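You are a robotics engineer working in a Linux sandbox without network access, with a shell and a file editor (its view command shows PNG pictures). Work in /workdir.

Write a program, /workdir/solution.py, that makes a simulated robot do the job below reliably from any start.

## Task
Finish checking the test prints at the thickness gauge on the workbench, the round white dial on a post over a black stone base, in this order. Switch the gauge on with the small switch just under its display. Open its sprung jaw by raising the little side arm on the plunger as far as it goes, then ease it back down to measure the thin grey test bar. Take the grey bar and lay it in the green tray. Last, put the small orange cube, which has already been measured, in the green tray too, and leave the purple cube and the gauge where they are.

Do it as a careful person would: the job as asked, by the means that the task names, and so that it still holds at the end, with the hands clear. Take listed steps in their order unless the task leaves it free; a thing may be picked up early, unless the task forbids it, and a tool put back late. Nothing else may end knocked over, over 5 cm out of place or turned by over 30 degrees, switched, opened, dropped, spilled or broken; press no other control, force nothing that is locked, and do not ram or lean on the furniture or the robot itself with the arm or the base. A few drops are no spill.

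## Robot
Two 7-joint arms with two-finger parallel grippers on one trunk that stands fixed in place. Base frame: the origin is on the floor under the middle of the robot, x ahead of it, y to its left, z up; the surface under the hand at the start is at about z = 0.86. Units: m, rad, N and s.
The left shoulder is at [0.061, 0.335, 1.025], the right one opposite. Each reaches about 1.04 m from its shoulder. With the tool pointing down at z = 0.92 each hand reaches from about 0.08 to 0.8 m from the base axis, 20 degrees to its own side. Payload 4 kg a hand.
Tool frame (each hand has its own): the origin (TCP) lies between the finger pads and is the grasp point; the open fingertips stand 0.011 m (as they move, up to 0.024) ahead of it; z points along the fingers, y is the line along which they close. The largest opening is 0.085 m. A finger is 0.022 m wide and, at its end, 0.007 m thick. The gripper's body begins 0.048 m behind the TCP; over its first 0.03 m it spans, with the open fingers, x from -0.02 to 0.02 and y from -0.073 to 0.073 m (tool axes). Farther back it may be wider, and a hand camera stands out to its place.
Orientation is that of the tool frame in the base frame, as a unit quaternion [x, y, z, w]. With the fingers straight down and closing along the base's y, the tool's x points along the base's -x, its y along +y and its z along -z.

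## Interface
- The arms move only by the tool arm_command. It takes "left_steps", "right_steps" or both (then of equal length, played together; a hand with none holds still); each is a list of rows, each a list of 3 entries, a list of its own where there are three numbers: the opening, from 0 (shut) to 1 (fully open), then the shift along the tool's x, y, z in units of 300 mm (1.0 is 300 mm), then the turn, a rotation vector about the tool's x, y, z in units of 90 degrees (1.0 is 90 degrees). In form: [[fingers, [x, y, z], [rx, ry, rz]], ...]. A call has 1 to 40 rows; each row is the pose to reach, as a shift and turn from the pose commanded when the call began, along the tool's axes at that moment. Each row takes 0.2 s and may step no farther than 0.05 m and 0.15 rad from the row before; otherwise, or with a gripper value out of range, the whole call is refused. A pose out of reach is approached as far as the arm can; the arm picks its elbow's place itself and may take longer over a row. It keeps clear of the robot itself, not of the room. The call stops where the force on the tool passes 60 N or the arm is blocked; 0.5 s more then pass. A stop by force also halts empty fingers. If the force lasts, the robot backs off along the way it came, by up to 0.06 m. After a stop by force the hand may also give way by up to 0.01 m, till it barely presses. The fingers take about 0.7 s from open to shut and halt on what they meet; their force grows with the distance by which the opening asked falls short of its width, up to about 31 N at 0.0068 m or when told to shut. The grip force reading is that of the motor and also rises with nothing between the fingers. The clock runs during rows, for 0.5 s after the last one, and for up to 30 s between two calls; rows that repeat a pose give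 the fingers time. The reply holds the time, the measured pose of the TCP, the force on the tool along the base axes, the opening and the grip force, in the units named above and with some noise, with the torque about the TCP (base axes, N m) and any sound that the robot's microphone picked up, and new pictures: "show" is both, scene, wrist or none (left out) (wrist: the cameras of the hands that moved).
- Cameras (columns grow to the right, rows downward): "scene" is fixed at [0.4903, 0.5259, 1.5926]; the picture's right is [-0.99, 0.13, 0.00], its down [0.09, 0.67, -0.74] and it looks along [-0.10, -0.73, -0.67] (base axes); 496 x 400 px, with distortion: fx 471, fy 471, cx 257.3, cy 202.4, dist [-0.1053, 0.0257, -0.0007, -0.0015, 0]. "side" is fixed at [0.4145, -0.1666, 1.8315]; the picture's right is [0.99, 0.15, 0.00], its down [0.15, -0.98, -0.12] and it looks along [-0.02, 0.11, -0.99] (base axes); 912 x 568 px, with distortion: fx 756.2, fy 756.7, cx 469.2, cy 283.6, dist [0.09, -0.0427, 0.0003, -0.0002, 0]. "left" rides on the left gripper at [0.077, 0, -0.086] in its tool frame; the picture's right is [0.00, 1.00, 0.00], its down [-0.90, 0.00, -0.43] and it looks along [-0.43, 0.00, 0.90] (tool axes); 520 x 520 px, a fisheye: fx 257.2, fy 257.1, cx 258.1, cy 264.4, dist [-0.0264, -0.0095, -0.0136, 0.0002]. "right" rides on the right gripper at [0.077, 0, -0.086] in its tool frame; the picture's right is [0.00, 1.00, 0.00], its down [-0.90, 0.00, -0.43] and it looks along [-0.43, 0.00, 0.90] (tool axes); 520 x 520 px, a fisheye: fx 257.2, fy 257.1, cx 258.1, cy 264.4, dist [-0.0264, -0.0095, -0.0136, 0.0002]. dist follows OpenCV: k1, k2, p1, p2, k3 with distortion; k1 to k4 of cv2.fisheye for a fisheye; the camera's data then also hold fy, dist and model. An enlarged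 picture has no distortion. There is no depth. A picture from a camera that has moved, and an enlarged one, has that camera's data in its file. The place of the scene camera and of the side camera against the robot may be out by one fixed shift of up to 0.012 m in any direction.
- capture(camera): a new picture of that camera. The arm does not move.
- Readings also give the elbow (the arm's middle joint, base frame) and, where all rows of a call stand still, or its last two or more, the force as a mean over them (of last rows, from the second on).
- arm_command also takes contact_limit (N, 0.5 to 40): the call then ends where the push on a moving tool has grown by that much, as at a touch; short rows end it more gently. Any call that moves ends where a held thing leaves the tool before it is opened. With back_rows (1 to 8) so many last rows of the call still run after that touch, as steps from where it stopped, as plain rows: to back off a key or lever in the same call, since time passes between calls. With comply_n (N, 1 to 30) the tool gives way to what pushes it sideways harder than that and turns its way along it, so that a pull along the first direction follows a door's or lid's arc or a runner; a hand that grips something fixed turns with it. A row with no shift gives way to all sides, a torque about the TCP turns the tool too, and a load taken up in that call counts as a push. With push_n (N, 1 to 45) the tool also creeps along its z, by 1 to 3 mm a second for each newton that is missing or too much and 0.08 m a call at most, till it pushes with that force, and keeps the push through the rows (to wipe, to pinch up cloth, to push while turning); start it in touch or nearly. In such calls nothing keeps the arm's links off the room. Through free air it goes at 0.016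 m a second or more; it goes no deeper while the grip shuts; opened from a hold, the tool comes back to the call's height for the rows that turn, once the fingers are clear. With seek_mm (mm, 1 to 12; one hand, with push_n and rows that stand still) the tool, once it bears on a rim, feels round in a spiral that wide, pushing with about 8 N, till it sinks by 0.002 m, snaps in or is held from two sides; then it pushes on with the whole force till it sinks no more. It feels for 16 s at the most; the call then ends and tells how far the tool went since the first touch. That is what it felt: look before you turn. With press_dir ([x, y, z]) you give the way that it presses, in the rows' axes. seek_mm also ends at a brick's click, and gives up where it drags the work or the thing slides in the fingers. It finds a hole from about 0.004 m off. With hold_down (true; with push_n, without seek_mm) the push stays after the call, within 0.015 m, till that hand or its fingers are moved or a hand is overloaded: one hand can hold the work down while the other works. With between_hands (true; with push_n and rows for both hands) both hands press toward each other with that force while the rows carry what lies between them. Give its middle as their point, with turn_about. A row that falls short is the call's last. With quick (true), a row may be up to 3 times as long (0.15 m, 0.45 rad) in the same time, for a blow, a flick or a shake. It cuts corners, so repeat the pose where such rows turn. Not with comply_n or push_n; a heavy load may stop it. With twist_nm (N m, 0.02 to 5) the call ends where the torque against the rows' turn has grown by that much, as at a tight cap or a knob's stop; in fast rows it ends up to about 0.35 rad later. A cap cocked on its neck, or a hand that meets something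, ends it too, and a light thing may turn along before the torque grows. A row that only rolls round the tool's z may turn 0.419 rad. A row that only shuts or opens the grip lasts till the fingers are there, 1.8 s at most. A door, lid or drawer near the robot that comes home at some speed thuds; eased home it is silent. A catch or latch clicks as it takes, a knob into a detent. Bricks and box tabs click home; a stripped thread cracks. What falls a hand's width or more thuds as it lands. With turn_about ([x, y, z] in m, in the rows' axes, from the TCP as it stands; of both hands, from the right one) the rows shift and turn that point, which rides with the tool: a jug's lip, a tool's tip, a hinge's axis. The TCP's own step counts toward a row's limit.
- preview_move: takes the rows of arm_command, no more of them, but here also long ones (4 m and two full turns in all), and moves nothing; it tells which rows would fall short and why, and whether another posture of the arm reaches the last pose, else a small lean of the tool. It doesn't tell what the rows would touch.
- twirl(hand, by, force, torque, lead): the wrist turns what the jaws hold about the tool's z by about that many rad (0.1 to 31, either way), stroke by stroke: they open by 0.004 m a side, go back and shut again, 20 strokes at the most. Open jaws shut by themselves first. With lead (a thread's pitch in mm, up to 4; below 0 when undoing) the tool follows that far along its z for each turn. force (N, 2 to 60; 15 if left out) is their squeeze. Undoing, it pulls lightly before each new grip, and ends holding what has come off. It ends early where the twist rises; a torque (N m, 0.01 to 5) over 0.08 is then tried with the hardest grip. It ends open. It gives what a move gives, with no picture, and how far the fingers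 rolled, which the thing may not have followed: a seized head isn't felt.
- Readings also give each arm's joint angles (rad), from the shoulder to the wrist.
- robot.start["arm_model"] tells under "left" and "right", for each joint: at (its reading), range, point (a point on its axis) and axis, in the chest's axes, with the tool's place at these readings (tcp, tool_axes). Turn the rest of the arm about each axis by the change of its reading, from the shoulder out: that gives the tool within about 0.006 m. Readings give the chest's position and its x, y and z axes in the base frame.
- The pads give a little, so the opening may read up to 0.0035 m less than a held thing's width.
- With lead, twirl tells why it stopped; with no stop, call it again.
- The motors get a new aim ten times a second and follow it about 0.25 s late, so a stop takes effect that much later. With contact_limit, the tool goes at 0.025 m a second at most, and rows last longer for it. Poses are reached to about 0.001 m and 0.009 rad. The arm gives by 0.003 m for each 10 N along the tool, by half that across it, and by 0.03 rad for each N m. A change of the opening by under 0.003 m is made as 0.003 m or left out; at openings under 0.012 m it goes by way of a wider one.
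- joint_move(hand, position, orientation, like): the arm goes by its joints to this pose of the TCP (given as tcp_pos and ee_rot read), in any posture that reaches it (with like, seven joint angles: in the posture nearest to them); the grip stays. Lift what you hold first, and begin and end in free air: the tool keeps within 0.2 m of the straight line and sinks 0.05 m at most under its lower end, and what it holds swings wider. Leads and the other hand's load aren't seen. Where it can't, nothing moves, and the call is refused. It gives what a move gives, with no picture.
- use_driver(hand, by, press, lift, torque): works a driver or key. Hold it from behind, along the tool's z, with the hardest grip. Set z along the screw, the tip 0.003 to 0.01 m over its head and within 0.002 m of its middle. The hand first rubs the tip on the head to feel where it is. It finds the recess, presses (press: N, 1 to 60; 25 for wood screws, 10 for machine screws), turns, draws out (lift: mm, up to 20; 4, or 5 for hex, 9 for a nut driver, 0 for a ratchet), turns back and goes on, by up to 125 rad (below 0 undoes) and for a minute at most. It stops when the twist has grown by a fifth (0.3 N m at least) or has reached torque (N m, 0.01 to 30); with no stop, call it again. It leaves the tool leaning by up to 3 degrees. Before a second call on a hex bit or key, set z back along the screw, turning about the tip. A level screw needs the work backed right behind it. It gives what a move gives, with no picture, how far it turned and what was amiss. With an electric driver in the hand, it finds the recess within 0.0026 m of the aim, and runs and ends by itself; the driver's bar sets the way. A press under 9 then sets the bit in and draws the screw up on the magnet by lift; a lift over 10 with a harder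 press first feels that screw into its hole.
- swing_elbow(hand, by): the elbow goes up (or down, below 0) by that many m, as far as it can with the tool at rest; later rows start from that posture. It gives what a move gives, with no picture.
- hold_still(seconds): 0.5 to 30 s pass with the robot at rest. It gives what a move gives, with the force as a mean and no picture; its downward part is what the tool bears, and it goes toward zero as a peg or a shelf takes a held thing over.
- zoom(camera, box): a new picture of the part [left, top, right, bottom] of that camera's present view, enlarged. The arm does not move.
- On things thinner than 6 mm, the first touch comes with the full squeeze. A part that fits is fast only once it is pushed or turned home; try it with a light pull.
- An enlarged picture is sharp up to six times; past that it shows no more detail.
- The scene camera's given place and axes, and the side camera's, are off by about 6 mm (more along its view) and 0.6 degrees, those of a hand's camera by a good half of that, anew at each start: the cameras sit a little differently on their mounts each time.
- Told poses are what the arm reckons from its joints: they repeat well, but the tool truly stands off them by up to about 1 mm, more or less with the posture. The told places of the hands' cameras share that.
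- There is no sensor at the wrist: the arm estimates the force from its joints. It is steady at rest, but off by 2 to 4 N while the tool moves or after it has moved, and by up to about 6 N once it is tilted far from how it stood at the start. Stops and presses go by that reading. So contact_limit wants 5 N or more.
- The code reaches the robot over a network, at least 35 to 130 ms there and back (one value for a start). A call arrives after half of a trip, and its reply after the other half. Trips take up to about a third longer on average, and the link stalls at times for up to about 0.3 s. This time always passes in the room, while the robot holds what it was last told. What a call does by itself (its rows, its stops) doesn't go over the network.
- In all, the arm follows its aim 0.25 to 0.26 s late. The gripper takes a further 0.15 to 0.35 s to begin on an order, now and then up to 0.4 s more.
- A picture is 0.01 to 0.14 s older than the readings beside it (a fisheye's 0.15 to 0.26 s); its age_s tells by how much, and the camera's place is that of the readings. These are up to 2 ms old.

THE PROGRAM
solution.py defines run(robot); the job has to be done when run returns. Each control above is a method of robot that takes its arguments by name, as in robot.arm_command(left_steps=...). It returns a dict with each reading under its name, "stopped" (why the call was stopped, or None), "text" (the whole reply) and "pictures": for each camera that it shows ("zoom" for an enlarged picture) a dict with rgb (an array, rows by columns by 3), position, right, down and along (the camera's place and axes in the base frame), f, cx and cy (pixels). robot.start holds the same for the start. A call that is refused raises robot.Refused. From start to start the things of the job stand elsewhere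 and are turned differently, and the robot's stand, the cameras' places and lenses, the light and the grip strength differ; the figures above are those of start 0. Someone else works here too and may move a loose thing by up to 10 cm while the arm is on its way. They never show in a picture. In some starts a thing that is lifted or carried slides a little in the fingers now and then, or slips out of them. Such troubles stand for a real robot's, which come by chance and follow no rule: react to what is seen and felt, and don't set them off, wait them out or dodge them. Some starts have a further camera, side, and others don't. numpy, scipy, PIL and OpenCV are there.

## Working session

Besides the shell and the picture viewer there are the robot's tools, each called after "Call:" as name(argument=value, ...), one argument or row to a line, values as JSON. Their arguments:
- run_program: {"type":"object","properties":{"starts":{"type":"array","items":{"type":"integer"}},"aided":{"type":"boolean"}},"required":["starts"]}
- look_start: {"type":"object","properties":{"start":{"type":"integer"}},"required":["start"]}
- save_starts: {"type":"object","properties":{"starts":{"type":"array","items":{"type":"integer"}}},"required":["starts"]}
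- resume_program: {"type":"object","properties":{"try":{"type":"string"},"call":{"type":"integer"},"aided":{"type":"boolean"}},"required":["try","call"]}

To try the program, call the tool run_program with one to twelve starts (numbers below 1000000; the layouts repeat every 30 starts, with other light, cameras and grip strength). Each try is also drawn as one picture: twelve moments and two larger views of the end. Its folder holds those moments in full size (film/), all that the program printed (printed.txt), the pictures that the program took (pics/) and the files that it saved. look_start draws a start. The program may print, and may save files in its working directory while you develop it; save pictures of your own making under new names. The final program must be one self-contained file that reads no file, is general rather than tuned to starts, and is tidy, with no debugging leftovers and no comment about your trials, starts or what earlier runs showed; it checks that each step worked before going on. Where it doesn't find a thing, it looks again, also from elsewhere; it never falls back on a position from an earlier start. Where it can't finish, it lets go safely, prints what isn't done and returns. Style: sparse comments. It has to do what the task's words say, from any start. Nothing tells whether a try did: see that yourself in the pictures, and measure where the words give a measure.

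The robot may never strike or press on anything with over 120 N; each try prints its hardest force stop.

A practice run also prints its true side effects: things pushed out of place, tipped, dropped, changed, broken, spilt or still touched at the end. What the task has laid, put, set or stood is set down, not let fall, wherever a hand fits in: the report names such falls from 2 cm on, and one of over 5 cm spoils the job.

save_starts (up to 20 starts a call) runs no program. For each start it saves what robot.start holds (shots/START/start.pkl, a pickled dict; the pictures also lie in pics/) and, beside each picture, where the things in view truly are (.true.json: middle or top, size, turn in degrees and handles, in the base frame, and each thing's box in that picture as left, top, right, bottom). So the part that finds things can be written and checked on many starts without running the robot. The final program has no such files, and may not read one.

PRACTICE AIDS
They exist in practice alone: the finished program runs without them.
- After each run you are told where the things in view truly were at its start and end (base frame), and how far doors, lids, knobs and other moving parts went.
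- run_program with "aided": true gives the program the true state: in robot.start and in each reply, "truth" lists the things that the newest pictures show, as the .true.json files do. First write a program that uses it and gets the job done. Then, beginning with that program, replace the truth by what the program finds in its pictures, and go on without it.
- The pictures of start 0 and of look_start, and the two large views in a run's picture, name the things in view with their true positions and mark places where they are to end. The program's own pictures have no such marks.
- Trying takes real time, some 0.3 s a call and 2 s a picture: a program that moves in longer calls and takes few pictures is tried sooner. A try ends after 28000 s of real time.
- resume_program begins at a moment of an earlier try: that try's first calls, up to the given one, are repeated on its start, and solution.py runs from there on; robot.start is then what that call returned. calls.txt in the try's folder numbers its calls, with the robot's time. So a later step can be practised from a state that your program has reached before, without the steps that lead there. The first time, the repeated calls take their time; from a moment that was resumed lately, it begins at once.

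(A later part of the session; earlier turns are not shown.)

```bash
cd /workdir && sed -n 541,1100p main.py; cat dev.py; cat summ.sh
```

```text
        """Back out and up from the work, then go to a high place on the arm's own side."""
        if arm.pos[2] < BENCH + 0.14:
            back = arm.pos - arm.rot[:, 2] * min(BENCH + 0.15 - arm.pos[2], self.HOVER)
            arm.attempt([(back, arm.rot), (np.r_[back[:2], BENCH + 0.15], arm.rot)], step=0.025)
        goal = arm.stance(np.multiply(pos, [1, arm.side, 1]), rad(30), rad(tilt))
        if norm(arm.pos - goal[0]) > 0.01 or Rot.from_matrix(arm.rot.T @ hanging(*goal[1:])).magnitude() > 0.1:
            arm.attempt(arm.route(arm.now(), goal, 0.6))
        if arm.held is None and arm.grip < 1:
            arm.fingers(OPEN)

    def clear_for(self, arm):
        self.withdraw(self.right if arm is self.left else self.left, self.PARKED, 0)

    def let_go(self):
        for arm in self.arms:
            if arm.held is not None:
                arm.held = None
                arm.shift(UP * (BENCH + 0.02 - arm.pos[2]), step=0.003, contact_limit=6)
            if arm.grip == 0 and arm.hangs():
                arm.fingers(0.045)

    # ---- the gauge

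    def get_ready(self):
        for arm in self.arms:
            self.withdraw(arm, self.LOOKOUTS[0][0], 0)
            arm.repose(arm.pos, arm.rot, HANGING_JOINTS)
        for arm, y in (self.left, 0.18), (self.right, -0.02):
            for wound in (110, 75, 140, 40):
                arm.attempt(arm.route(arm.now(), arm.stance([0.38, y, 1.1], rad(wound), 0)))
                if arm.calibrate():
                    break
            self.withdraw(arm, self.PARKED if arm is self.left else self.LOOKOUTS[0][0], 0)

    def flip_wrist(self, to_level):
        """Bring the right hand from hanging to level, or back."""
        arm = self.right
        for tilt, dip in (20, 10), (32, 20), (10, 25):
            down = np.array([0.38, -0.17, 1.2]), hanging(0, rad(tilt)), HANGING_JOINTS
            ahead = np.array([0.54, -0.13, 1.15]), level(rad(20), rad(dip)), LEVEL_JOINTS
            start, goal = (down, ahead) if to_level else (ahead, down)
            arm.attempt([start[:2]])
            arm.repose(*start)
            if arm.repose(*goal):
                return
        raise Setback('the right arm could not change its posture')

    def leave_gauge(self):
        arm = self.right
        if not arm.hangs():
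            arm.shift(np.array([min(0.56 - arm.pos[0], 0), 0, 0]), step=0.015)
            self.flip_wrist(to_level=False)

    def find_gauge(self):
        arm = self.right
        for pos in self.GAUGE_LOOKOUTS:
            arm.attempt([(np.array(pos), level(0, rad(20)))])
            view = arm.look()
            for pose, _ in search([view], GAUGE, (STONE.centre[2],) * 2, turn=0.5):
                close = arm.zoom(view, pose[:3] + [0, 0, 0.11], 0.14)
                pose, quality = fit([close], GAUGE, pose, [0.02, 0.02, 0.006, 0.15, 0, 0])
                if quality > 0.42:
                    self.gauge = pose
                    return
        raise Setback('the gauge was not found')

    def face_gauge(self):
        """Stand before the gauge, measure where it is, and give a straightened picture of its display."""
        arm = self.right
        if arm.hangs():
            self.clear_for(arm)
            self.flip_wrist(to_level=True)
        for _ in range(3):
            if self.gauge is None:
                self.find_gauge()
            arm.follow([(self.at_gauge(-0.14, 0, 0.17), level(self.gauge[3], rad(15)))])
            arm.fingers(OPEN)
            view = arm.look()
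            pose, quality = fit([arm.zoom(view, self.at_gauge(-0.03, 0, 0.115), 0.11)], GAUGE, self.gauge,
                                [0.015, 0.015, 0.006, 0.1, 0, 0])
            self.gauge = pose if quality > 0.42 else None
            if self.gauge is not None:
                y, z = np.meshgrid(np.linspace(0.0195, -0.0195, 100), np.linspace(0.2022, 0.193, 24))
                points = pose[:3] + np.dstack([np.full_like(y, -0.0155), y, z]) @ turned(pose[3]).T
                return np.nan_to_num(arm.zoom(view, points[12, 50], 0.04).sample('light', points))
        raise Setback('the gauge was not found')

    def poke(self, *points):
        """Poses that put the upper edge of the shut fingertips at these points of the gauge's frame."""
        rot = level(self.gauge[3], rad(15))
        return [(self.at_gauge(*point) - rot @ [0.011, 0, fingertip(0)], rot) for point in points]

    def switch_on(self):
        arm = self.right
        for depth in (-0.029, -0.026, -0.033, None):
            self.reading = self.face_gauge()
            if np.ptp(np.percentile(self.reading, [15, 85])) > 0.42:
                return
            if depth is None:
                raise Setback('the display stays blank')
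            arm.fingers(0)
            arm.follow(self.poke((-0.07, 0, 0.145)), step=0.02)
            if arm.attempt(self.poke((depth, 0, 0.145)), step=0.004, contact_limit=10):
                arm.attempt(self.poke((depth, 0, 0.17)), step=0.002, contact_limit=20)
            arm.follow(self.poke((-0.036, 0, min(0.16, arm.pos[2] - BENCH)), (-0.1, 0, 0.16)), step=0.015)

    def raise_side_arm(self, x, y):
        """Lift until the hand stalls against a growing force; tells whether that stop was felt."""
        arm = self.right
        if not arm.attempt(self.poke((x, y, SIDE_ARM_TOP - 0.006)), step=0.002, rest=3, contact_limit=20):
            return False
        spring = arm.force[2]
        for _ in range(16):
            height = arm.pos[2]
            arm.shift(UP * 0.001, step=0.0004, rest=3)
            if spring - arm.force[2] > 2.8 and arm.pos[2] - height < 0.0005:
                return True
        return False

    def measure(self):
        arm, x, y, under = self.right, 0.012, -0.04, SIDE_ARM_REST - 0.014
        if arm.hangs():
            self.face_gauge()
        for _ in range(3):
            arm.fingers(0)
            arm.follow(self.poke((-0.05, y, under)), step=0.025)
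            topped = (arm.attempt(self.poke((x, y, under)), step=0.005, contact_limit=10)
                      and self.raise_side_arm(x, y))
            arm.shift(UP * (self.poke((x, y, under))[0][0][2] - arm.pos[2]), step=0.002, rest=5)
            arm.follow(self.poke((-0.07, y, under)), step=0.015)
            digits = self.reading[3:-3, 4:50]
            same = cv2.matchTemplate(self.face_gauge()[:, :54], digits, cv2.TM_CCOEFF_NORMED).max()
            if topped and same > 0.7:
                return
        raise Setback('the plunger did not come back onto the bar' if topped else 'no top stop was felt')

    # ---- finding the prints

    def survey(self, first=0):
        """Look down on the bench with both hands and find the tray."""
        for k in range(first, first + len(self.LOOKOUTS)):
            for arm in sorted(self.arms, key=lambda one: one.side * one.pos[1]):
                self.withdraw(arm, *self.LOOKOUTS[k % len(self.LOOKOUTS)])
            self.views = [arm.look() for arm in self.arms]
            found = search(self.views, TRAY, (TRAY.size[2] / 2,) * 2)
            if found and found[0][1] > 0.45:
                self.tray = found[0][0]
                self.mark_free()
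                return
        raise Setback('the green tray was not found')

    def support(self, point):
        if GAUGE.at(self.gauge).over(point):
            return BENCH + STONE.size[2]
        return TRAY_FLOOR if TRAY.at(self.tray).over(point) else BENCH

    def doubt(self, kind, pose):
        """How much a place already looked like the thing while that still lay elsewhere."""
        views, first = self.first_seen.get(kind, (None, pose))
        if norm((pose - first)[:2]) < kind.size[0] / 2 + 0.02:
            return 0
        return max(fit(views, kind, pose, [0.008, 0.008, 0.008, 0.1, 0.1, 0.1], 0.003, 200)[1] - 0.2, 0)

    def candidates(self, views, kind, *where):
        found = [(pose, quality - self.doubt(kind, pose)) for pose, quality in search(views, kind, *where)]
        return sorted(found, key=lambda one: -one[1])

    def refine(self, views, kind, pose):
        """The best pose near a rough one: lying flat if that fits about as well, else leaning on something."""
        free, quality = fit(views, kind, pose, [0.014, 0.014, 0.014, 0.3, 0.35, 0.5])
        free[2] = max(free[2], BENCH + kind.at(free).extent(UP))
        options = [(quality - 0.1, quality, free)]
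        spread = [0.01, 0.01, 0.012, 0.8 if kind is CUBE else 0.1, 0, 0]
        for roll in kind.rolls:
            flat, quality = fit(views, kind, np.r_[free[:4], 0, roll], spread)
            resting = self.support(flat[:3]) + kind.at(flat).extent(UP)
            if -0.02 < flat[2] - resting < 0.009:
                options.append((quality - 0.03 * roll, quality, np.r_[flat[:2], resting, flat[3:]]))
        _, quality, pose = max(options, key=lambda option: option[0])
        return pose, quality

    def obstruction(self, point, poses):
        """A cost for the tray's walls standing between a point and the hand's camera at these poses."""
        walls = [wall.placed(self.tray[:3], turned(self.tray[3])) for wall in TRAY_WALLS]
        sight = np.vstack([np.linspace(point, pos + rot @ CAMERA, 60) for pos, rot in poses])
        return 50 * max(0.014 - min(wall.distance(sight).min() for wall in walls), 0)

    def inspect(self, kind, rough, variety, side=np.zeros(3)):
        """Look at a place closely from two points, if wanted from one side; gives the thing's pose if it is there."""
        points, options = hand_points(OPEN), []
        for arm, wound, tilt in itertools.product(self.arms, rad(range(30, 331, 30)), rad([0, 15, 30])):
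            _, yaw, _ = arm.stance(rough[:3], wound, tilt)
            rot = hanging(yaw, tilt)
            stances = [(rough[:3] - rot @ [0, aside, 0.16], yaw, tilt) for aside in (-0.035, 0.035)]
            strain = (sum(arm.strain(*stance) for stance in stances) + 0.4 * tilt + variety * RANDOM.uniform(0, 0.4)
                      + 3 * side @ turned(yaw)[:, 0])
            poses = [(stance[0], rot) for stance in stances]
            if np.isfinite(strain) and self.clearance(points, poses) > 0.015:
                options.append((strain + self.obstruction(rough[:3], poses), arm, stances))
        for _, arm, stances in sorted(options, key=lambda option: option[0])[:8]:
            self.clear_for(arm)
            way = self.clear_route(arm, arm.now(), stances[0], points)
            if way and arm.reaches(way + [(stances[1][0], way[-1][1])]):
                break
        else:
            return None
        close = self.close_views = []
        for way in way, [(stances[1][0], way[-1][1])]:
            arm.follow(way)
            self.views.append(arm.look())
            close.append(arm.zoom(self.views[-1], rough[:3], kind.size[0] / 2 + 0.05))
        found = self.candidates(close, kind, (0.006, 0.055), rough, 0.06)
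        if found:
            pose, quality = self.refine(close, kind, found[0][0])
            if quality - self.doubt(kind, pose) > 0.6:
                self.first_seen.setdefault(kind, (self.views[:2], pose))
                return pose

    def locate(self, kind, near):
        """Find a thing, first near where it should be; places that failed a close look rank lower."""
        failed = []
        for k in range(5):
            self.survey(k)
            found = self.candidates(self.views, kind, (0.006, 0.05), near, 0.15) if near is not None else []
            found = [(pose, quality + 0.15) for pose, quality in found]
            if k or near is None:
                found += self.candidates(self.views, kind, (0.006, 0.05) if k else (kind.size[2] / 2,) * 2)
            if found:
                misses = [sum(norm((pose - bad)[:2]) < 0.03 for bad in failed) for pose, _ in found]
                rough = found[np.argmax([quality - 0.2 * n for (_, quality), n in zip(found, misses)])][0]
                pose = self.inspect(kind, rough, min(k, 1))
                if pose is not None:
                    return pose
                failed.append(rough)
        raise Setback(f'the {kind.name} was not found')

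    def cube_faces(self, pose, towards):
        cubes = [CUBE.at(fit([view], CUBE, pose, [0.005, 0.005, 0.002, 0.1, 0, 0])[0]) for view in self.close_views]
        faces = [view.face(cube, towards) for view, cube in zip(self.close_views, cubes)]
        return [face for face in faces if face is not None]

    def lost_top(self, pose):
        """Nothing if the cube has the face up that it had at first, else the sides where that face may be."""
        if self.top_mark is None:
            self.top_mark = self.cube_faces(pose, UP)[0]
        if any(alike(face, self.top_mark) for face in self.cube_faces(pose, UP)):
            return []
        unseen = sides = sorted(CUBE.at(pose).normals(), key=lambda normal: abs(normal[2]))[:4]
        for k in range(3):
            if k and unseen:
                side = sum(unseen[:2]) + 0.1 * unseen[0]
                self.inspect(CUBE, pose, 0, side / norm(side))
            faces = [(normal, self.cube_faces(pose, normal)) for normal in unseen]
            for normal, pictures in faces:
                if any(alike(face, self.top_mark) for face in pictures):
                    return [normal]
            unseen = [normal for normal, pictures in faces if not pictures]
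        return unseen or sides

    def in_tray(self, kind, pose):
        return TRAY.at(self.tray).over(pose[:3]) and pose[2] + kind.at(pose).extent(UP) < TRAY_FLOOR + 0.04

    # ---- picking and laying

    def grasps(self, kind, thing, to_raise):
        """Grasps with room for the hand, the easiest first; those that turn a wanted side up come before all."""
        axes = [axis for axis in thing.normals()[::3 if kind is BAR else 1] if abs(axis[2]) < 0.7]
        alongs = (0, -0.015, 0.015, -0.027, 0.027, -0.036, 0.036) if kind is BAR else (0, -0.006, 0.006)
        grasps = [Grasp(thing, *way, 0) for way in itertools.product(axes, alongs, rad([0, -12, 12, 21, 29]))]
        grasps += [Grasp(thing, sign * side, 0, -sign * lean, sign * rad(60))
                   for side, sign, lean in itertools.product(to_raise, (1, -1), rad([15, 22, 29, 36, 43]))]
        options = []
        for grasp in grasps:
            strains = [arm.strain(*grasp.stance) + arm.strain(*grasp.back(self.HOVER)) for arm in self.arms]
            if np.isfinite(strains).any():
                room = self.clearance(hand_points(grasp.opening),
                                      [(grasp.back(d)[0], grasp.rot) for d in (0, 0.02, 0.045, self.HOVER)])
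                cost = (120 * max(0.011 - room, 0) + 0.6 * abs(grasp.lean + grasp.tumble / 2) - 3 * abs(grasp.tumble)
                        + 0.6 * abs(grasp.along) / kind.size[0])
                options += [(cost + strain / 2 + 0.3 * norm((self.tray[:3] - arm.shoulder)[:2]), arm, grasp)
                            for arm, strain in zip(self.arms, strains) if np.isfinite(strain) and room > 0.001]
        return [option[1:] for option in sorted(options, key=lambda option: option[0])]
< truncated lines 283-322 >
...[k] > wanted:
                    rooms[k] = -1
                    way = self.clear_route(arm, start, (pos + self.CARRY * UP, yaw, tilt), carrying)
                    if way:
                        yield way, pos

    def plan(self, kind, thing, to_raise, spots):
        self.mark_free(thing)
        for arm, grasp in self.grasps(kind, thing, to_raise)[:40]:
            out = self.way_out(thing, grasp)
            ways = list(itertools.islice(self.laying_ways(arm, grasp, (out[-1], *grasp.stance[1:]), spots), 0, 12, 4))
            if not ways:
                continue
            if arm.pos[2] > 1.15:
                self.clear_for(arm)
            there = self.clear_route(arm, arm.now(), grasp.back(self.HOVER), hand_points(OPEN))
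            if not there:
                continue
            picking = there + [(pos, grasp.rot) for pos in [grasp.pos] + out]
            if arm.reaches(picking) and any(arm.reaches(picking + way + [(pos, way[-1][1])]) for way, pos in ways):
                return arm, grasp, there
        self.drag_clear(thing)
        raise Setback(f'there was no way to take the {kind.name} where it lay')

    def drag_clear(self, thing):
        """Press the shut fingertips on a thing that lies too close to something, and draw it into the open."""
        skin, points, options = thing.skin() + 0.005 * UP, hand_points(0), []
        top = thing.centre + thing.size.min() / 2 * UP
        for heading in rad(range(0, 360, 20)):
            pull = 0.05 * turned(heading)[:, 0]
            gain = np.mean([self.clearance(skin, [(pull * s, np.eye(3))]) for s in np.linspace(0.15, 1, 6)])
            for arm, turn, tilt in itertools.product(self.arms, (0, np.pi), rad([0, -12, 12])):
                yaw, rot = heading + turn, hanging(heading + turn, tilt)
                pos = top + 0.07 * pull - fingertip(0) * rot[:, 2] + 0.002 * UP
                strain = arm.strain(pos, yaw, tilt) + arm.strain(pos + pull, yaw, tilt) + 2 * abs(tilt)
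                if np.isfinite(strain) and self.clearance(points, [(pos, rot), (pos + pull, rot)]) > 0:
                    options.append((strain - 300 * gain, arm, (pos, yaw, tilt), pull))
        for _, arm, (pos, yaw, tilt), pull in sorted(options, key=lambda option: option[0])[:8]:
            self.clear_for(arm)
            way = self.clear_route(arm, arm.now(), (pos + self.CARRY * UP, yaw, tilt), hand_points(OPEN))
            if way and arm.reaches(way + [(pos, way[-1][1]), (pos + pull, way[-1][1])]):
                arm.follow(way)
                arm.fingers(0)
                if not arm.attempt([(pos - 0.008 * UP, way[-1][1])], step=0.004, contact_limit=6):
                    arm.shift(-0.001 * UP)
                    arm.shift(pull, step=0.004, contact_limit=12)
                arm.shift(self.CARRY * UP)
                return

    def pick(self, kind, pose, to_raise, spots):
        thing = kind.at(pose)
        arm, grasp, there = self.plan(kind, thing, to_raise, spots)
        arm.follow(there)
        view = arm.zoom(arm.look(), thing.centre, kind.size[0] / 2 + 0.04)
        now, quality = fit([view], kind, pose, [0.008, 0.008, 0.002, 0.1, 0, 0])
        if quality < 0.5:
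            raise Setback(f'the {kind.name} is no longer there')
        goal = grasp.pos + (now - pose)[:3] * [1, 1, 0]
        arm.fingers(grasp.opening)
        arm.follow([(goal - 0.04 * grasp.rot[:, 2], grasp.rot)], step=0.015)
        arm.attempt([(goal, grasp.rot)], step=0.004, contact_limit=8)
        if norm(arm.pos - goal) > 0.006:
            raise Setback(f'the fingers met something beside the {kind.name}')
        arm.fingers(0)
        if min(abs(arm.gap - kind.size)) > 0.005:
            raise Setback(f'the fingers did not get the {kind.name}')
        arm.held = grasp.held
        out = [(pos + goal - grasp.pos, grasp.rot) for pos in self.way_out(thing, grasp)]
        if len(out) > 3:
            arm.follow([out.pop(0)], step=0.003, contact_limit=15)
        arm.follow(out, step=0.015)
        return arm, grasp

    def lay(self, arm, grasp, spots):
        for _ in range(3):
            for way, pos in itertools.islice(self.laying_ways(arm, grasp, arm.now(), spots), 0, 60, 4):
                if arm.reaches(way + [(pos, way[-1][1])]):
                    break
            else:
                raise Setback('no free spot can be reached')
            arm.follow(way, step=0.025)
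            if spots == self.bench_spots or fit([arm.look()], TRAY, self.tray, [0.005, 0.005, 0, 0.03, 0, 0])[1] > 0.6:
                break
            self.survey()
            self.clear_for(arm)
        else:
            raise Setback('the tray does not stay in its place')
        if not (grasp.on_edge and self.roll_flat(arm, grasp)):
            self.set_down(arm, grasp, pos)
        arm.fingers(OPEN)
        return pos

    def set_down(self, arm, grasp, pos):
        rot = arm.rot
        arm.follow([(pos + 0.025 * UP, rot)], step=0.012)
        for limit in (6, 10):
            arm.attempt([(pos - 0.01 * UP, rot)], step=0.002, contact_limit=limit)
            if arm.pos[2] < pos[2] + 0.004:
                break
        arm.fingers(grasp.opening)
        arm.follow([(arm.pos + 0.06 * UP, rot), (arm.pos + 0.06 * UP - 0.04 * rot[:, 2], rot)], step=0.02)

    def roll_flat(self, arm, grasp):
        """Set down a bar that is held on its edge, rolled so far that it settles on its face, if there is room."""
        points, options = hand_points(0.022, grasp.held), []
        for roll, aside in itertools.product(rad([42, -42]), np.arange(-0.045, 0.05, 0.015)):
            rot = Rot.from_rotvec(roll * np.cross(arm.rot[:, 1], UP)).as_matrix() @ arm.rot
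            pos = np.r_[(arm.pos + aside * arm.rot[:, 1])[:2], TRAY_FLOOR - (points @ rot[2]).min()]
            way = [(pos + height * UP, rot) for height in (self.CARRY, 0.045, 0.015, 0)]
            options.append((self.clearance(points, way), way))
        for room, way in sorted(options, key=lambda option: -option[0]):
            if room > 0.006 and arm.reaches(way):
                arm.follow(way[:3], step=0.015)
                arm.shift(-0.018 * UP, step=0.002, contact_limit=6)
                arm.fingers(0.022)
                back = arm.pos - 0.03 * arm.rot[:, 2]
                arm.follow([(back, arm.rot), (back + self.CARRY * UP, arm.rot)], step=0.008)
                return True
        return False

    def seen_in_tray(self, kind):
        found = search(self.views, kind, (0.009, 0.016), self.tray, 0.15)
        return bool(found) and found[0][1] > 0.5 and self.in_tray(kind, found[0][0])

    def put_in_tray(self, kind, near):
        """Take a thing to the tray; a cube that has tipped over is first set upright on the open bench."""
        askew = 0
        for attempt in range(9):
            near = pose = self.locate(kind, near)
            to_raise = self.lost_top(pose) if kind is CUBE and attempt < 6 else []
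            if self.in_tray(kind, pose):
                askew += 1
                if askew > 2 or not to_raise and pose[2] < TRAY_FLOOR + kind.size[2] / 2 + 0.003:
                    return
            spots = self.bench_spots if to_raise else self.tray_spots
            try:
                near = self.lay(*self.pick(kind, pose, to_raise, spots), spots)
                if not to_raise:
                    self.survey()
                    if self.seen_in_tray(kind):
                        return
            except Setback as trouble:
                print(f'{kind.name}: {trouble}; trying again')
                arm = min(self.arms, key=lambda one: one.pos[2])
                if arm.grip == 0:
                    near = arm.pos
                self.let_go()
        raise Setback(f'the {kind.name} is not in the tray')

    def put_bar(self):
        self.leave_gauge()
        self.put_in_tray(BAR, self.at_gauge(-0.02, 0, 0))

    def put_cube(self):
        self.put_in_tray(CUBE, None)

    def check_tray(self):
        self.survey()
        for kind in BAR, CUBE:
            if not self.seen_in_tray(kind):
                self.put_in_tray(kind, self.tray)
                self.survey()

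    def stand_clear(self):
        self.let_go()
        self.leave_gauge()
        for arm in sorted(self.arms, key=lambda one: one.side * one.pos[1]):
            self.withdraw(arm, *self.LOOKOUTS[0])


def run(robot):
    job = Job(robot)
    steps = [('get the arms ready', job.get_ready),
             ('switch the gauge on', job.switch_on),
             ('raise the plunger and ease it back down', job.measure),
             ('lay the grey bar in the tray', job.put_bar),
             ('put the orange cube in the tray', job.put_cube),
             ('check that both lie in the tray', job.check_tray)]
    for _ in range(3):
        try:
            while steps:
                steps[0][1]()
                steps.pop(0)
            print('Done: the gauge is on, the bar is measured, and bar and cube lie in the tray.')
            return
        except (Setback, robot.Refused) as trouble:
            print(f'Could not {steps[0][0]}: {trouble}.')
        try:
            job.stand_clear()
        except (Setback, robot.Refused) as trouble:
            print(f'Could not move the hands clear: {trouble}.')
    print('Not done: ' + '; '.join(what for what, _ in steps) + '.')


# ======== development wrapper ========
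import builtins, pickle, traceback, time
_log=open('log.txt','w')
def print(*a): _log.write(' '.join(map(str,a))+'\n'); _log.flush()
np.set_printoptions(suppress=True,precision=4,linewidth=200)
class Log:
    def __init__(s,robot):
        s.r=robot; s.start=robot.start; s.Refused=robot.Refused; s.known={}; s.n=0; s.saved=[]; s.clock=0
        s.note(robot.start,'start',{})
    def note(s,r,name,kw):
        s.clock=r.get('clock',s.clock)
        for t in r.get('truth') or []:
            if 'centre' not in t: continue
            n=t['name']
            if n=='test cube':
                if 'purple' in s.known: n='purple' if norm(np.subtract(t['centre'],s.known['purple']['centre']))<0.012 else 'orange'
                else: n='purple' if t['yaw']==-90 else 'orange'
            if n in('drone battery','spool roller','finished sensor board') or 'drawer' in n: continue
            o=s.known.get(n)
            if o and (norm(np.subtract(o['centre'],t['centre']))>0.003 or abs(o.get('tilt',0)-t.get('tilt',0))>2):
                print(f'   [{s.n}] moved {n} {o["centre"]} {o.get("yaw")} -> {t["centre"]} {t.get("yaw")} tilt {t.get("tilt")} {t.get("now","")}')
            s.known[n]=t
        ex=[l for l in (r.get('text') or '').split('\n') if not l.startswith(('left','right','chest','clock')) and name not in('zoom','capture','preview_move')]
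        ex=[e[:60] for e in ex if not e.startswith(('stopped','stops so'))]
        if ex or r.get('stopped') and 'as much as was asked' not in r['stopped']: print(f'   [{s.n}] {name}',(r.get('stopped') or '')[:90],ex)
        if name=='preview_move' and 'every row' not in r['text']: print(f'   [{s.n}] preview',r['text'][:200].replace('\n',' '))
    def __getattr__(s,name):
        def call(**kw):
            r=getattr(s.r,name)(**kw); s.n+=1; s.note(r,name,kw); return r
        return call
LOG=None
def _truth(kind):
    K=LOG.known
    try:
        if kind is GAUGE: c=K['thickness gauge lifter']['centre']; return np.array([c[0],c[1]+0.021,BENCH,0,0,0])
        t=K[{BAR:'printed test bar',CUBE:'orange',TRAY:'done tray'}[kind]]; return np.r_[t['centre'],rad(t['yaw']),0,0]
    except KeyError: return None
def _err(kind,p):
    t=_truth(kind)
    if t is None: return f'at {np.round(p[:3],3)} {np.round(np.degrees(p[3:]))}'
    d=p-t; sym=4 if kind is CUBE else 2; d[3]=((d[3]*sym+np.pi)%(2*np.pi)-np.pi)/sym
    return f'err {np.round(d[:3]*1000,1)} {np.round(np.degrees(d[3:]),1)}'
_fit,_search,_depth=fit,search,[0]
def fit(views,kind,*a,**k):
    p,q=_fit(views,kind,*a,**k)
    if not _depth[0]: print(f'  [{LOG.n}] fit {kind.name} q {q:.2f}', _err(kind,p) if kind is not PADS else np.round((a[0]-p)[:3]@turned(*p[3:])*1000,1))
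    return p,q
def search(views,kind,*a,**k):
    _depth[0]+=1; f=_search(views,kind,*a,**k); _depth[0]-=1
    print(f'  [{LOG.n}] search {kind.name}',[round(q,2) for _,q in f],_err(kind,f[0][0]) if f else None); return f
_vi=View.__init__
def _vinit(s,pic,offset,hid,wood=None):
    _vi(s,pic,offset,hid,wood); LOG.saved.append((LOG.n,{k:v for k,v in pic.items() if k!='truth'},offset,[(b.centre,b.size,b.rot) for b in hid],wood,dict(LOG.known)))
View.__init__=_vinit
_cf=Job.cube_faces
def _cube_faces(s,pose,t):
    _depth[0]+=1; r=_cf(s,pose,t); _depth[0]-=1
    if r and s.top_mark is not None: print('    face',np.round(t,2),[round(float(max(cv2.matchTemplate(f,np.rot90(s.top_mark[4:-4,4:-4],k).copy(),cv2.TM_CCOEFF_NORMED).max() for k in range(4))),2) for f in r])
    return r
Job.cube_faces=_cube_faces
_rp=Arm.repose
def _repose(s,*a):
    r=_rp(s,*a); print(f'   [{LOG.n}] repose',r); return r
Arm.repose=_repose
def _trace(cls,name,after=None):
    f=getattr(cls,name)
    def g(s,*a,**k):
        print(f'[{LOG.n}] t={LOG.clock:.0f} {name}'); t=time.process_time()
        r=f(s,*a,**k)
        if after: print('   ->',after(s,r,*a),f'cpu {time.process_time()-t:.1f}')
        return r
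    setattr(cls,name,g)
for _n in ('switch_on','measure','put_bar','put_cube','check_tray','inspect','let_go'): _trace(Job,_n)
_trace(Job,'face_gauge',lambda s,r:(round(float(np.ptp(np.percentile(r,[15,85]))),2), None if s.reading is None else round(float(cv2.matchTemplate(r[:,:54],s.reading[3:-3,4:50],cv2.TM_CCOEFF_NORMED).max()),2)))
_trace(Job,'raise_side_arm',lambda s,r,*a:(r,s.right.pos[2],s.right.force))
_trace(Job,'plan',lambda s,r,*a:(r[0].hand,np.degrees([r[1].yaw,r[1].slope,r[1].lean,r[1].tumble]).round(),r[1].offset,round(s.clearance(hand_points(r[1].opening),[(r[1].pos,r[1].rot)]),4)))
_trace(Job,'roll_flat',lambda s,r,*a:r)
_db=Job.doubt
def _doubt(s,*a):
    _depth[0]+=1; r=_db(s,*a); _depth[0]-=1; return r
Job.doubt=_doubt
_trace(Job,'lost_top',lambda s,r,*a:r)
_trace(Job,'pick',lambda s,r,*a:r[0].gap)
_trace(Job,'lay',lambda s,r,*a:(r,TRAY.at(s.tray).local(r)))
_att=Arm.attempt
def _attempt(s,way,**k):
    ok=_att(s,way,**k)
    if not ok: print(f'   [{LOG.n}] short {s.hand}',np.round((s.pos-way[-1][0])*1000,1),round(Rot.from_matrix(s.rot.T@way[-1][1]).magnitude(),2),s.force)
    return ok
Arm.attempt=_attempt
_run=run
def run(robot):
    global LOG
    LOG=Log(robot)
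    try: _run(LOG)
    except Exception: print(traceback.format_exc()); builtins.print('CRASH')
    finally:
        print('end',LOG.n,LOG.clock); pickle.dump(LOG.saved,open('views.pkl','wb'))
#!/bin/bash
# short summary of dev logs
for d in "$@"; do echo "=== $d"; grep -E "heard: [^t]|leant|stopped in|trying again|Could not|Not done|Stopped|Done|Traceback|Error|repose False|preview|^end|'left', arr|'right', arr|could not" $d/log.txt | grep -v "heard: click" | cut -c1-190; done
```

```bash
cd /workdir && sed -n 820,866p main.py; cat main.py dev.py > solution.py; python3 -c "import solution"; rm -f log.txt
```

```text
                options += [(cost + strain / 2 + 0.3 * norm((self.tray[:3] - arm.shoulder)[:2]), arm, grasp)
                            for arm, strain in zip(self.arms, strains) if np.isfinite(strain) and room > 0.001]
        return [option[1:] for option in sorted(options, key=lambda option: option[0])]

    def way_out(self, thing, grasp):
        """Positions for the hand: out from under the plunger, up, and back from the gauge to carrying height."""
        steps, corners = [grasp.pos], self.from_gauge(thing.skin())
        if thing.distance(self.at_gauge(0, 0, thing.centre[2] - BENCH)) < 0.003:
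            steps.append(steps[-1] + turned(self.gauge[3]) @ [0, 0.02 - corners[:, 1].min(), 0])
        rise = self.CARRY - corners[:, 2].min()
        steps.append(steps[-1] + UP * max(rise - 0.015, 0.01))
        steps.append(steps[-1] + turned(self.gauge[3]) @ [-max(corners[:, 0].max() + 0.07, 0), 0, 0])
        steps.append(steps[-1] + UP * 0.015)
        return steps[1:]

    def tray_spots(self):
        """Places to lay a thing, each with its cost."""
        return [(np.r_[self.tray[:2], TRAY_FLOOR] + turned(self.tray[3]) @ [u, v, 0], 6 * np.hypot(abs(u) - 0.03, v))
                for u in np.arange(-0.075, 0.08, 0.015) for v in np.arange(-0.045, 0.05, 0.015)]

    def bench_spots(self):
        spots = [np.array([x, y, BENCH]) for x in np.arange(0.32, 0.58, 0.04) for y in np.arange(-0.24, 0.25, 0.04)]
        tray = TRAY.at(self.tray)
        costs = [2 * abs(spot[0] - 0.44) + abs(spot[1]) + 4 * max(0.14 - tray.distance(spot), 0) for spot in spots]
        return [(spot, cost) for spot, cost in zip(spots, costs) if not tray.over(spot)]

    def laying_ways(self, arm, grasp, start, spots):
        """Yield (way to above a free spot, the hand's position down there), the best first."""
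        options = []
        for (spot, spot_cost), turn in itertools.product(spots(), range(24)):
            pos, yaw, tilt = grasp.laid(spot, self.tray[3] + rad(15 * turn))
            swing = abs(arm.wound(pos, yaw) - arm.wound(*start[:2]))
            cost = arm.strain(pos, yaw, tilt) + arm.strain(pos + self.CARRY * UP, yaw, tilt)
            options.append((cost + 0.1 * swing + spot_cost, pos, yaw, tilt))
        options = sorted((option for option in options if np.isfinite(option[0])), key=lambda option: option[0])
        letting_go, carrying = hand_points(grasp.opening, grasp.held), hand_points(grasp.width, grasp.held)
        letting_go = letting_go[(letting_go @ hanging(0, grasp.lean + grasp.tumble).T)[:, 2] < 0.06]
        rooms = {}
        for wanted in (0.013, 0.006):
            for k, (_, pos, yaw, tilt) in enumerate(options):
                if k not in rooms:
                    rooms[k] = self.clearance(letting_go, [(pos, hanging(yaw, tilt))])
                if rooms[k] > wanted:
                    rooms[k] = -1
                    way = self.clear_route(arm, start, (pos + self.CARRY * UP, yaw, tilt), carrying)
                    if way:
                        yield way, pos
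```

Call:
run_program(
  starts=[77,53,1,14],
  aided=true,
)

```text
start 77: the program ran to its end; ended at 233 s after 145 calls; force stops 0; side effects: none; picture: runs/025_start77/film.png
truly, at the start (base frame, m): thickness gauge power switch middle [0.688, -0.02, 1.026], turned to -24.0 degrees (shut -24.0, open 24.0); thickness gauge lifter middle [0.715, -0.041, 0.96], slid to 0.0115 (shut 0.0, open 0.05); printed test bar middle [0.691, -0.025, 0.901], turned 180.0 degrees; done tray top [0.298, 0.345, 0.863], turned 19.0 degrees; test cube middle [0.498, 0.024, 0.872], turned 69.0 degrees; spool roller middle [0.516, -0.15, 0.869], turned -94.0 degrees; spool roller middle [0.519, -0.225, 0.869], turned -96.0 degrees; done tray middle [0.298, 0.345, 0.885], turned 19.0 degrees; test cube middle [0.54, 0.01, 0.872], turned -90.0 degrees; drone battery middle [0.538, 0.21, 0.873], turned -90.0 degrees; drone battery middle [0.536, 0.275, 0.873], turned -88.0 degrees; spool roller middle [0.53, -0.3, 0.869], turned -85.0 degrees; arbor press ram middle [0.72, -0.25, 1.123], slid to -0.0 (shut 0.0, open 0.07); drone battery middle [0.524, 0.34, 0.873], turned -82.0 degrees; drone battery charger power switch middle [0.653, 0.152, 0.883], turned to -24.0 degrees (shut -24.0, open 24.0)
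truly, at the end (base frame, m): thickness gauge power switch middle [0.688, -0.02, 1.036], turned to 24.0 degrees (shut -24.0, open 24.0); thickness gauge lifter middle [0.715, -0.041, 0.949], slid to -0.0 (shut 0.0, open 0.05); printed test bar middle [0.322, 0.372, 0.869], turned -61.0 degrees; done tray top [0.298, 0.345, 0.863], turned 19.0 degrees; test cube middle [0.269, 0.337, 0.875], turned -41.0 degrees; arbor press ram middle [0.72, -0.25, 1.123], slid to -0.0 (shut 0.0, open 0.07); spool roller middle [0.516, -0.15, 0.869], turned -94.0 degrees; spool roller middle [0.519, -0.225, 0.869], turned -96.0 degrees; done tray middle [0.298, 0.345, 0.885], turned 19.0 degrees; drone battery middle [0.538, 0.21, 0.873], turned -90.0 degrees; drone battery middle [0.536, 0.275, 0.873], turned -88.0 degrees; spool roller middle [0.53, -0.3, 0.869], turned -85.0 degrees; drone battery middle [0.524, 0.34, 0.873], turned -82.0 degrees; test cube middle [0.54, 0.01, 0.872], turned -90.0 degrees; arbor press lever middle [0.769, -0.325, 1.259], turned to -0.0 degrees (shut 0.0, open 95.0); drone battery charger power switch middle [0.653, 0.152, 0.883], turned to -24.0 degrees (shut -24.0, open 24.0)
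truly, parts that move: thickness gauge power switch turns from -24 (shut) to 24 (open) degrees: -24 at the start, -24 to 24 on the way, 24 at the end; thickness gauge lifter slides from 0 (shut) to 50 (open) mm: 11.5 at the start, -0 to 50 on the way, -0 at the end; arbor press ram slides from 0 (shut) to 70 (open) mm: -0 at the start, -0 to -0 on the way, -0 at the end; drone battery charger power switch turns from -24 (shut) to 24 (open) degrees: -24 at the start, -24 to -24 on the way, -24 at the end; arbor press lever turns from 0 (shut) to 95 (open) degrees: -0 at the start, -0 to -0 on the way, -0 at the end; board test jig pin plate slides from 0 (shut) to 70 (open) mm: -0 at the start, -0 to -0 on the way, -0 at the end; board test jig flash button slides from 0 (shut) to 3 (open) mm: -0 at the start, -0 to -0 on the way, -0 at the end

start 53: the program ran to its end; ended at 205 s after 127 calls; force stops 0; side effects: none; picture: runs/025_start53/film.png
truly, at the start (base frame, m): thickness gauge power switch middle [0.688, -0.12, 1.026], turned to -24.0 degrees (shut -24.0, open 24.0); thickness gauge lifter middle [0.715, -0.141, 0.96], slid to 0.0115 (shut 0.0, open 0.05); printed test bar middle [0.691, -0.125, 0.901], turned 180.0 degrees; done tray top [0.307, -0.069, 0.863], turned -103.0 degrees; test cube middle [0.458, -0.188, 0.872], turned -59.0 degrees; drone battery middle [0.611, 0.08, 0.873], turned -90.0 degrees; drone battery middle [0.61, 0.145, 0.873], turned -88.0 degrees; drone battery middle [0.598, 0.21, 0.873], turned -82.0 degrees; drone battery charger power switch middle [0.653, 0.052, 0.883], turned to -24.0 degrees (shut -24.0, open 24.0); done tray middle [0.307, -0.069, 0.885], turned -103.0 degrees;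 finished sensor board middle [0.547, 0.35, 0.864], turned -85.0 degrees; arbor press ram middle [0.72, -0.35, 1.123], slid to -0.0 (shut 0.0, open 0.07); drone battery charger middle [0.74, 0.13, 0.889], turned -90.0 degrees; spool roller middle [0.516, -0.25, 0.869], turned -94.0 degrees; test cube middle [0.614, -0.12, 0.872], turned -90.0 degrees; spool roller middle [0.52, -0.325, 0.869], turned -96.0 degrees
truly, at the end (base frame, m): thickness gauge power switch middle [0.688, -0.12, 1.036], turned to 24.0 degrees (shut -24.0, open 24.0); thickness gauge lifter middle [0.715, -0.141, 0.949], slid to -0.0 (shut 0.0, open 0.05); printed test bar middle [0.324, -0.044, 0.869], turned 166.0 degrees; done tray top [0.307, -0.069, 0.863], turned -103.0 degrees; test cube middle [0.297, -0.099, 0.875], turned -13.0 degrees; done tray middle [0.307, -0.069, 0.885], turned -103.0 degrees; spool roller middle [0.516, -0.25, 0.869], turned -94.0 degrees; arbor press ram middle [0.72, -0.35, 1.123], slid to -0.0 (shut 0.0, open 0.07); spool roller middle [0.52, -0.325, 0.869], turned -96.0 degrees; drone battery middle [0.598, 0.21, 0.873], turned -82.0 degrees; drone battery middle [0.61, 0.145, 0.873], turned -88.0 degrees; test cube middle [0.614, -0.12, 0.872], turned -90.0 degrees; board test jig lever middle [0.769, 0.336, 1.199], turned to -0.0 degrees (shut 0.0, open 95.0); finished sensor board middle [0.547, 0.35, 0.864], turned -85.0 degrees; drone battery middle [0.611, 0.08, 0.873], turned -90.0 degrees; spool roller middle [0.53, -0.4, 0.869], turned -85.0 degrees
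truly, parts that move: thickness gauge power switch turns from -24 (shut) to 24 (open) degrees: -24 at the start, -24 to 24 on the way, 24 at the end; thickness gauge lifter slides from 0 (shut) to 50 (open) mm: 11.5 at the start, -0 to 50 on the way, -0 at the end; drone battery charger power switch turns from -24 (shut) to 24 (open) degrees: -24 at the start, -24 to -24 on the way, -24 at the end; arbor press ram slides from 0 (shut) to 70 (open) mm: -0 at the start, -0 to -0 on the way, -0 at the end; board test jig lever turns from 0 (shut) to 95 (open) degrees: -0 at the start, -0 to -0 on the way, -0 at the end; board test jig pin plate slides from 0 (shut) to 70 (open) mm: -0 at the start, -0 to -0 on the way, -0 at the end; blue parts cabinet bottom row fourth drawer slides from 0 (shut) to 100 (open) mm: -0 at the start, -0 to -0 on the way, -0 at the end; wire drawer slides from 0 (shut) to 340 (open) mm: 0 at the start, 0 to 0 on the way, 0 at the end

start 1: the program ran to its end; ended at 377 s after 235 calls; force stops 0; side effects: none; picture: runs/025_start1/film.png
truly, at the start (base frame, m): thickness gauge power switch middle [0.688, -0.07, 1.026], turned to -24.0 degrees (shut -24.0, open 24.0); thickness gauge lifter middle [0.715, -0.091, 0.96], slid to 0.0115 (shut 0.0, open 0.05); printed test bar middle [0.691, -0.075, 0.901], turned 180.0 degrees; done tray top [0.282, 0.166, 0.863], turned 108.0 degrees; test cube middle [0.573, 0.069, 0.872], turned -121.0 degrees; done tray middle [0.282, 0.166, 0.885], turned 108.0 degrees; drone battery middle [0.568, 0.26, 0.873], turned -82.0 degrees; drone battery middle [0.58, 0.195, 0.873], turned -88.0 degrees; spool roller middle [0.516, -0.2, 0.869], turned -94.0 degrees;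 drone battery middle [0.582, 0.13, 0.873], turned -90.0 degrees; spool roller middle [0.519, -0.275, 0.869], turned -96.0 degrees; arbor press ram middle [0.72, -0.3, 1.123], slid to -0.0 (shut 0.0, open 0.07); finished sensor board middle [0.547, 0.4, 0.864], turned -85.0 degrees; spool roller middle [0.53, -0.35, 0.869], turned -85.0 degrees; test cube middle [0.584, -0.07, 0.872], turned -90.0 degrees; drone battery charger power switch middle [0.653, 0.102, 0.883], turned to -24.0 degrees (shut -24.0, open 24.0)
truly, at the end (base frame, m): thickness gauge power switch middle [0.688, -0.07, 1.036], turned to 24.0 degrees (shut -24.0, open 24.0); thickness gauge lifter middle [0.715, -0.091, 0.949], slid to -0.0 (shut 0.0, open 0.05); printed test bar middle [0.27, 0.191, 0.869], turned -72.0 degrees; done tray top [0.282, 0.166, 0.863], turned 108.0 degrees; test cube middle [0.32, 0.131, 0.875], turned -177.0 degrees; done tray middle [0.282, 0.166, 0.885], turned 108.0 degrees; spool roller middle [0.516, -0.2, 0.869], turned -94.0 degrees; arbor press ram middle [0.72, -0.3, 1.123], slid to -0.0 (shut 0.0, open 0.07); spool roller middle [0.519, -0.275, 0.869], turned -96.0 degrees; drone battery middle [0.58, 0.195, 0.873], turned -88.0 degrees; drone battery middle [0.568, 0.26, 0.873], turned -82.0 degrees; drone battery middle [0.582, 0.13, 0.873], turned -90.0 degrees; spool roller middle [0.53, -0.35, 0.869], turned -85.0 degrees; test cube middle [0.584, -0.07, 0.872], turned -90.0 degrees
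truly, parts that move: thickness gauge power switch turns from -24 (shut) to 24 (open) degrees: -24 at the start, -24 to 24 on the way, 24 at the end; thickness gauge lifter slides from 0 (shut) to 50 (open) mm: 11.5 at the start, -0 to 50 on the way, -0 at the end; arbor press ram slides from 0 (shut) to 70 (open) mm: -0 at the start, -0 to -0 on the way, -0 at the end; drone battery charger power switch turns from -24 (shut) to 24 (open) degrees: -24 at the start, -24 to -24 on the way, -24 at the end; arbor press lever turns from 0 (shut) to 95 (open) degrees: -0 at the start, -0 to -0 on the way, -0 at the end

start 14: the program ran to its end; ended at 240 s after 154 calls; force stops 0; side effects: none; picture: runs/025_start14/film.png
truly, at the start (base frame, m): thickness gauge power switch middle [0.688, -0.12, 1.026], turned to -24.0 degrees (shut -24.0, open 24.0); thickness gauge lifter middle [0.715, -0.141, 0.96], slid to 0.0115 (shut 0.0, open 0.05); printed test bar middle [0.691, -0.125, 0.901], turned 180.0 degrees; done tray top [0.299, -0.018, 0.863], turned 111.0 degrees; test cube middle [0.579, -0.201, 0.872], turned 66.0 degrees; spool roller middle [0.516, -0.25, 0.869], turned -94.0 degrees; done tray middle [0.299, -0.018, 0.885], turned 111.0 degrees; spool roller middle [0.519, -0.325, 0.869], turned -96.0 degrees; test cube middle [0.588, -0.12, 0.872], turned -90.0 degrees; spool roller middle [0.53, -0.4, 0.869], turned -85.0 degrees; drone battery middle [0.586, 0.08, 0.873], turned -90.0 degrees; arbor press ram middle [0.72, -0.35, 1.123], slid to -0.0 (shut 0.0, open 0.07); drone battery middle [0.584, 0.145, 0.873], turned -88.0 degrees; drone battery middle [0.572, 0.21, 0.873], turned -82.0 degrees; drone battery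 charger power switch middle [0.653, 0.052, 0.883], turned to -24.0 degrees (shut -24.0, open 24.0); thickness gauge middle [0.74, -0.12, 0.98], turned -90.0 degrees
truly, at the end (base frame, m): thickness gauge power switch middle [0.688, -0.12, 1.036], turned to 24.0 degrees (shut -24.0, open 24.0); thickness gauge lifter middle [0.715, -0.141, 0.949], slid to -0.0 (shut 0.0, open 0.05); printed test bar middle [0.321, -0.04, 0.869], turned -159.0 degrees; done tray top [0.299, -0.018, 0.863], turned 111.0 degrees; test cube middle [0.282, 0.026, 0.875], turned 111.0 degrees; done tray middle [0.299, -0.018, 0.885], turned 111.0 degrees; spool roller middle [0.516, -0.25, 0.869], turned -94.0 degrees; drone battery middle [0.572, 0.21, 0.873], turned -82.0 degrees; arbor press ram middle [0.72, -0.35, 1.123], slid to -0.0 (shut 0.0, open 0.07); spool roller middle [0.519, -0.325, 0.869], turned -96.0 degrees; drone battery middle [0.584, 0.145, 0.873], turned -88.0 degrees; test cube middle [0.588, -0.12, 0.872], turned -90.0 degrees; drone battery middle [0.586, 0.08, 0.873], turned -90.0 degrees; finished sensor board middle [0.547, 0.35, 0.864], turned -85.0 degrees; board test jig lever middle [0.769, 0.335, 1.199], turned to -0.0 degrees (shut 0.0, open 95.0); spool roller middle [0.53, -0.4, 0.869], turned -85.0 degrees
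truly, parts that move: thickness gauge power switch turns from -24 (shut) to 24 (open) degrees: -24 at the start, -24 to 24 on the way, 24 at the end; thickness gauge lifter slides from 0 (shut) to 50 (open) mm: 11.5 at the start, -0 to 50 on the way, -0 at the end; arbor press ram slides from 0 (shut) to 70 (open) mm: -0 at the start, -0 to -0 on the way, -0 at the end; drone battery charger power switch turns from -24 (shut) to 24 (open) degrees: -24 at the start, -24 to -24 on the way, -24 at the end; board test jig lever turns from 0 (shut) to 95 (open) degrees: -0 at the start, -0 to -0 on the way, -0 at the end; board test jig pin plate slides from 0 (shut) to 70 (open) mm: -0 at the start, -0 to -0 on the way, -0 at the end; arbor press lever turns from 0 (shut) to 95 (open) degrees: -0 at the start, -0 to -0 on the way, -0 at the end; wire drawer slides from 0 (shut) to 340 (open) mm: 0 at the start, 0 to 0 on the way, 0 at the end
```

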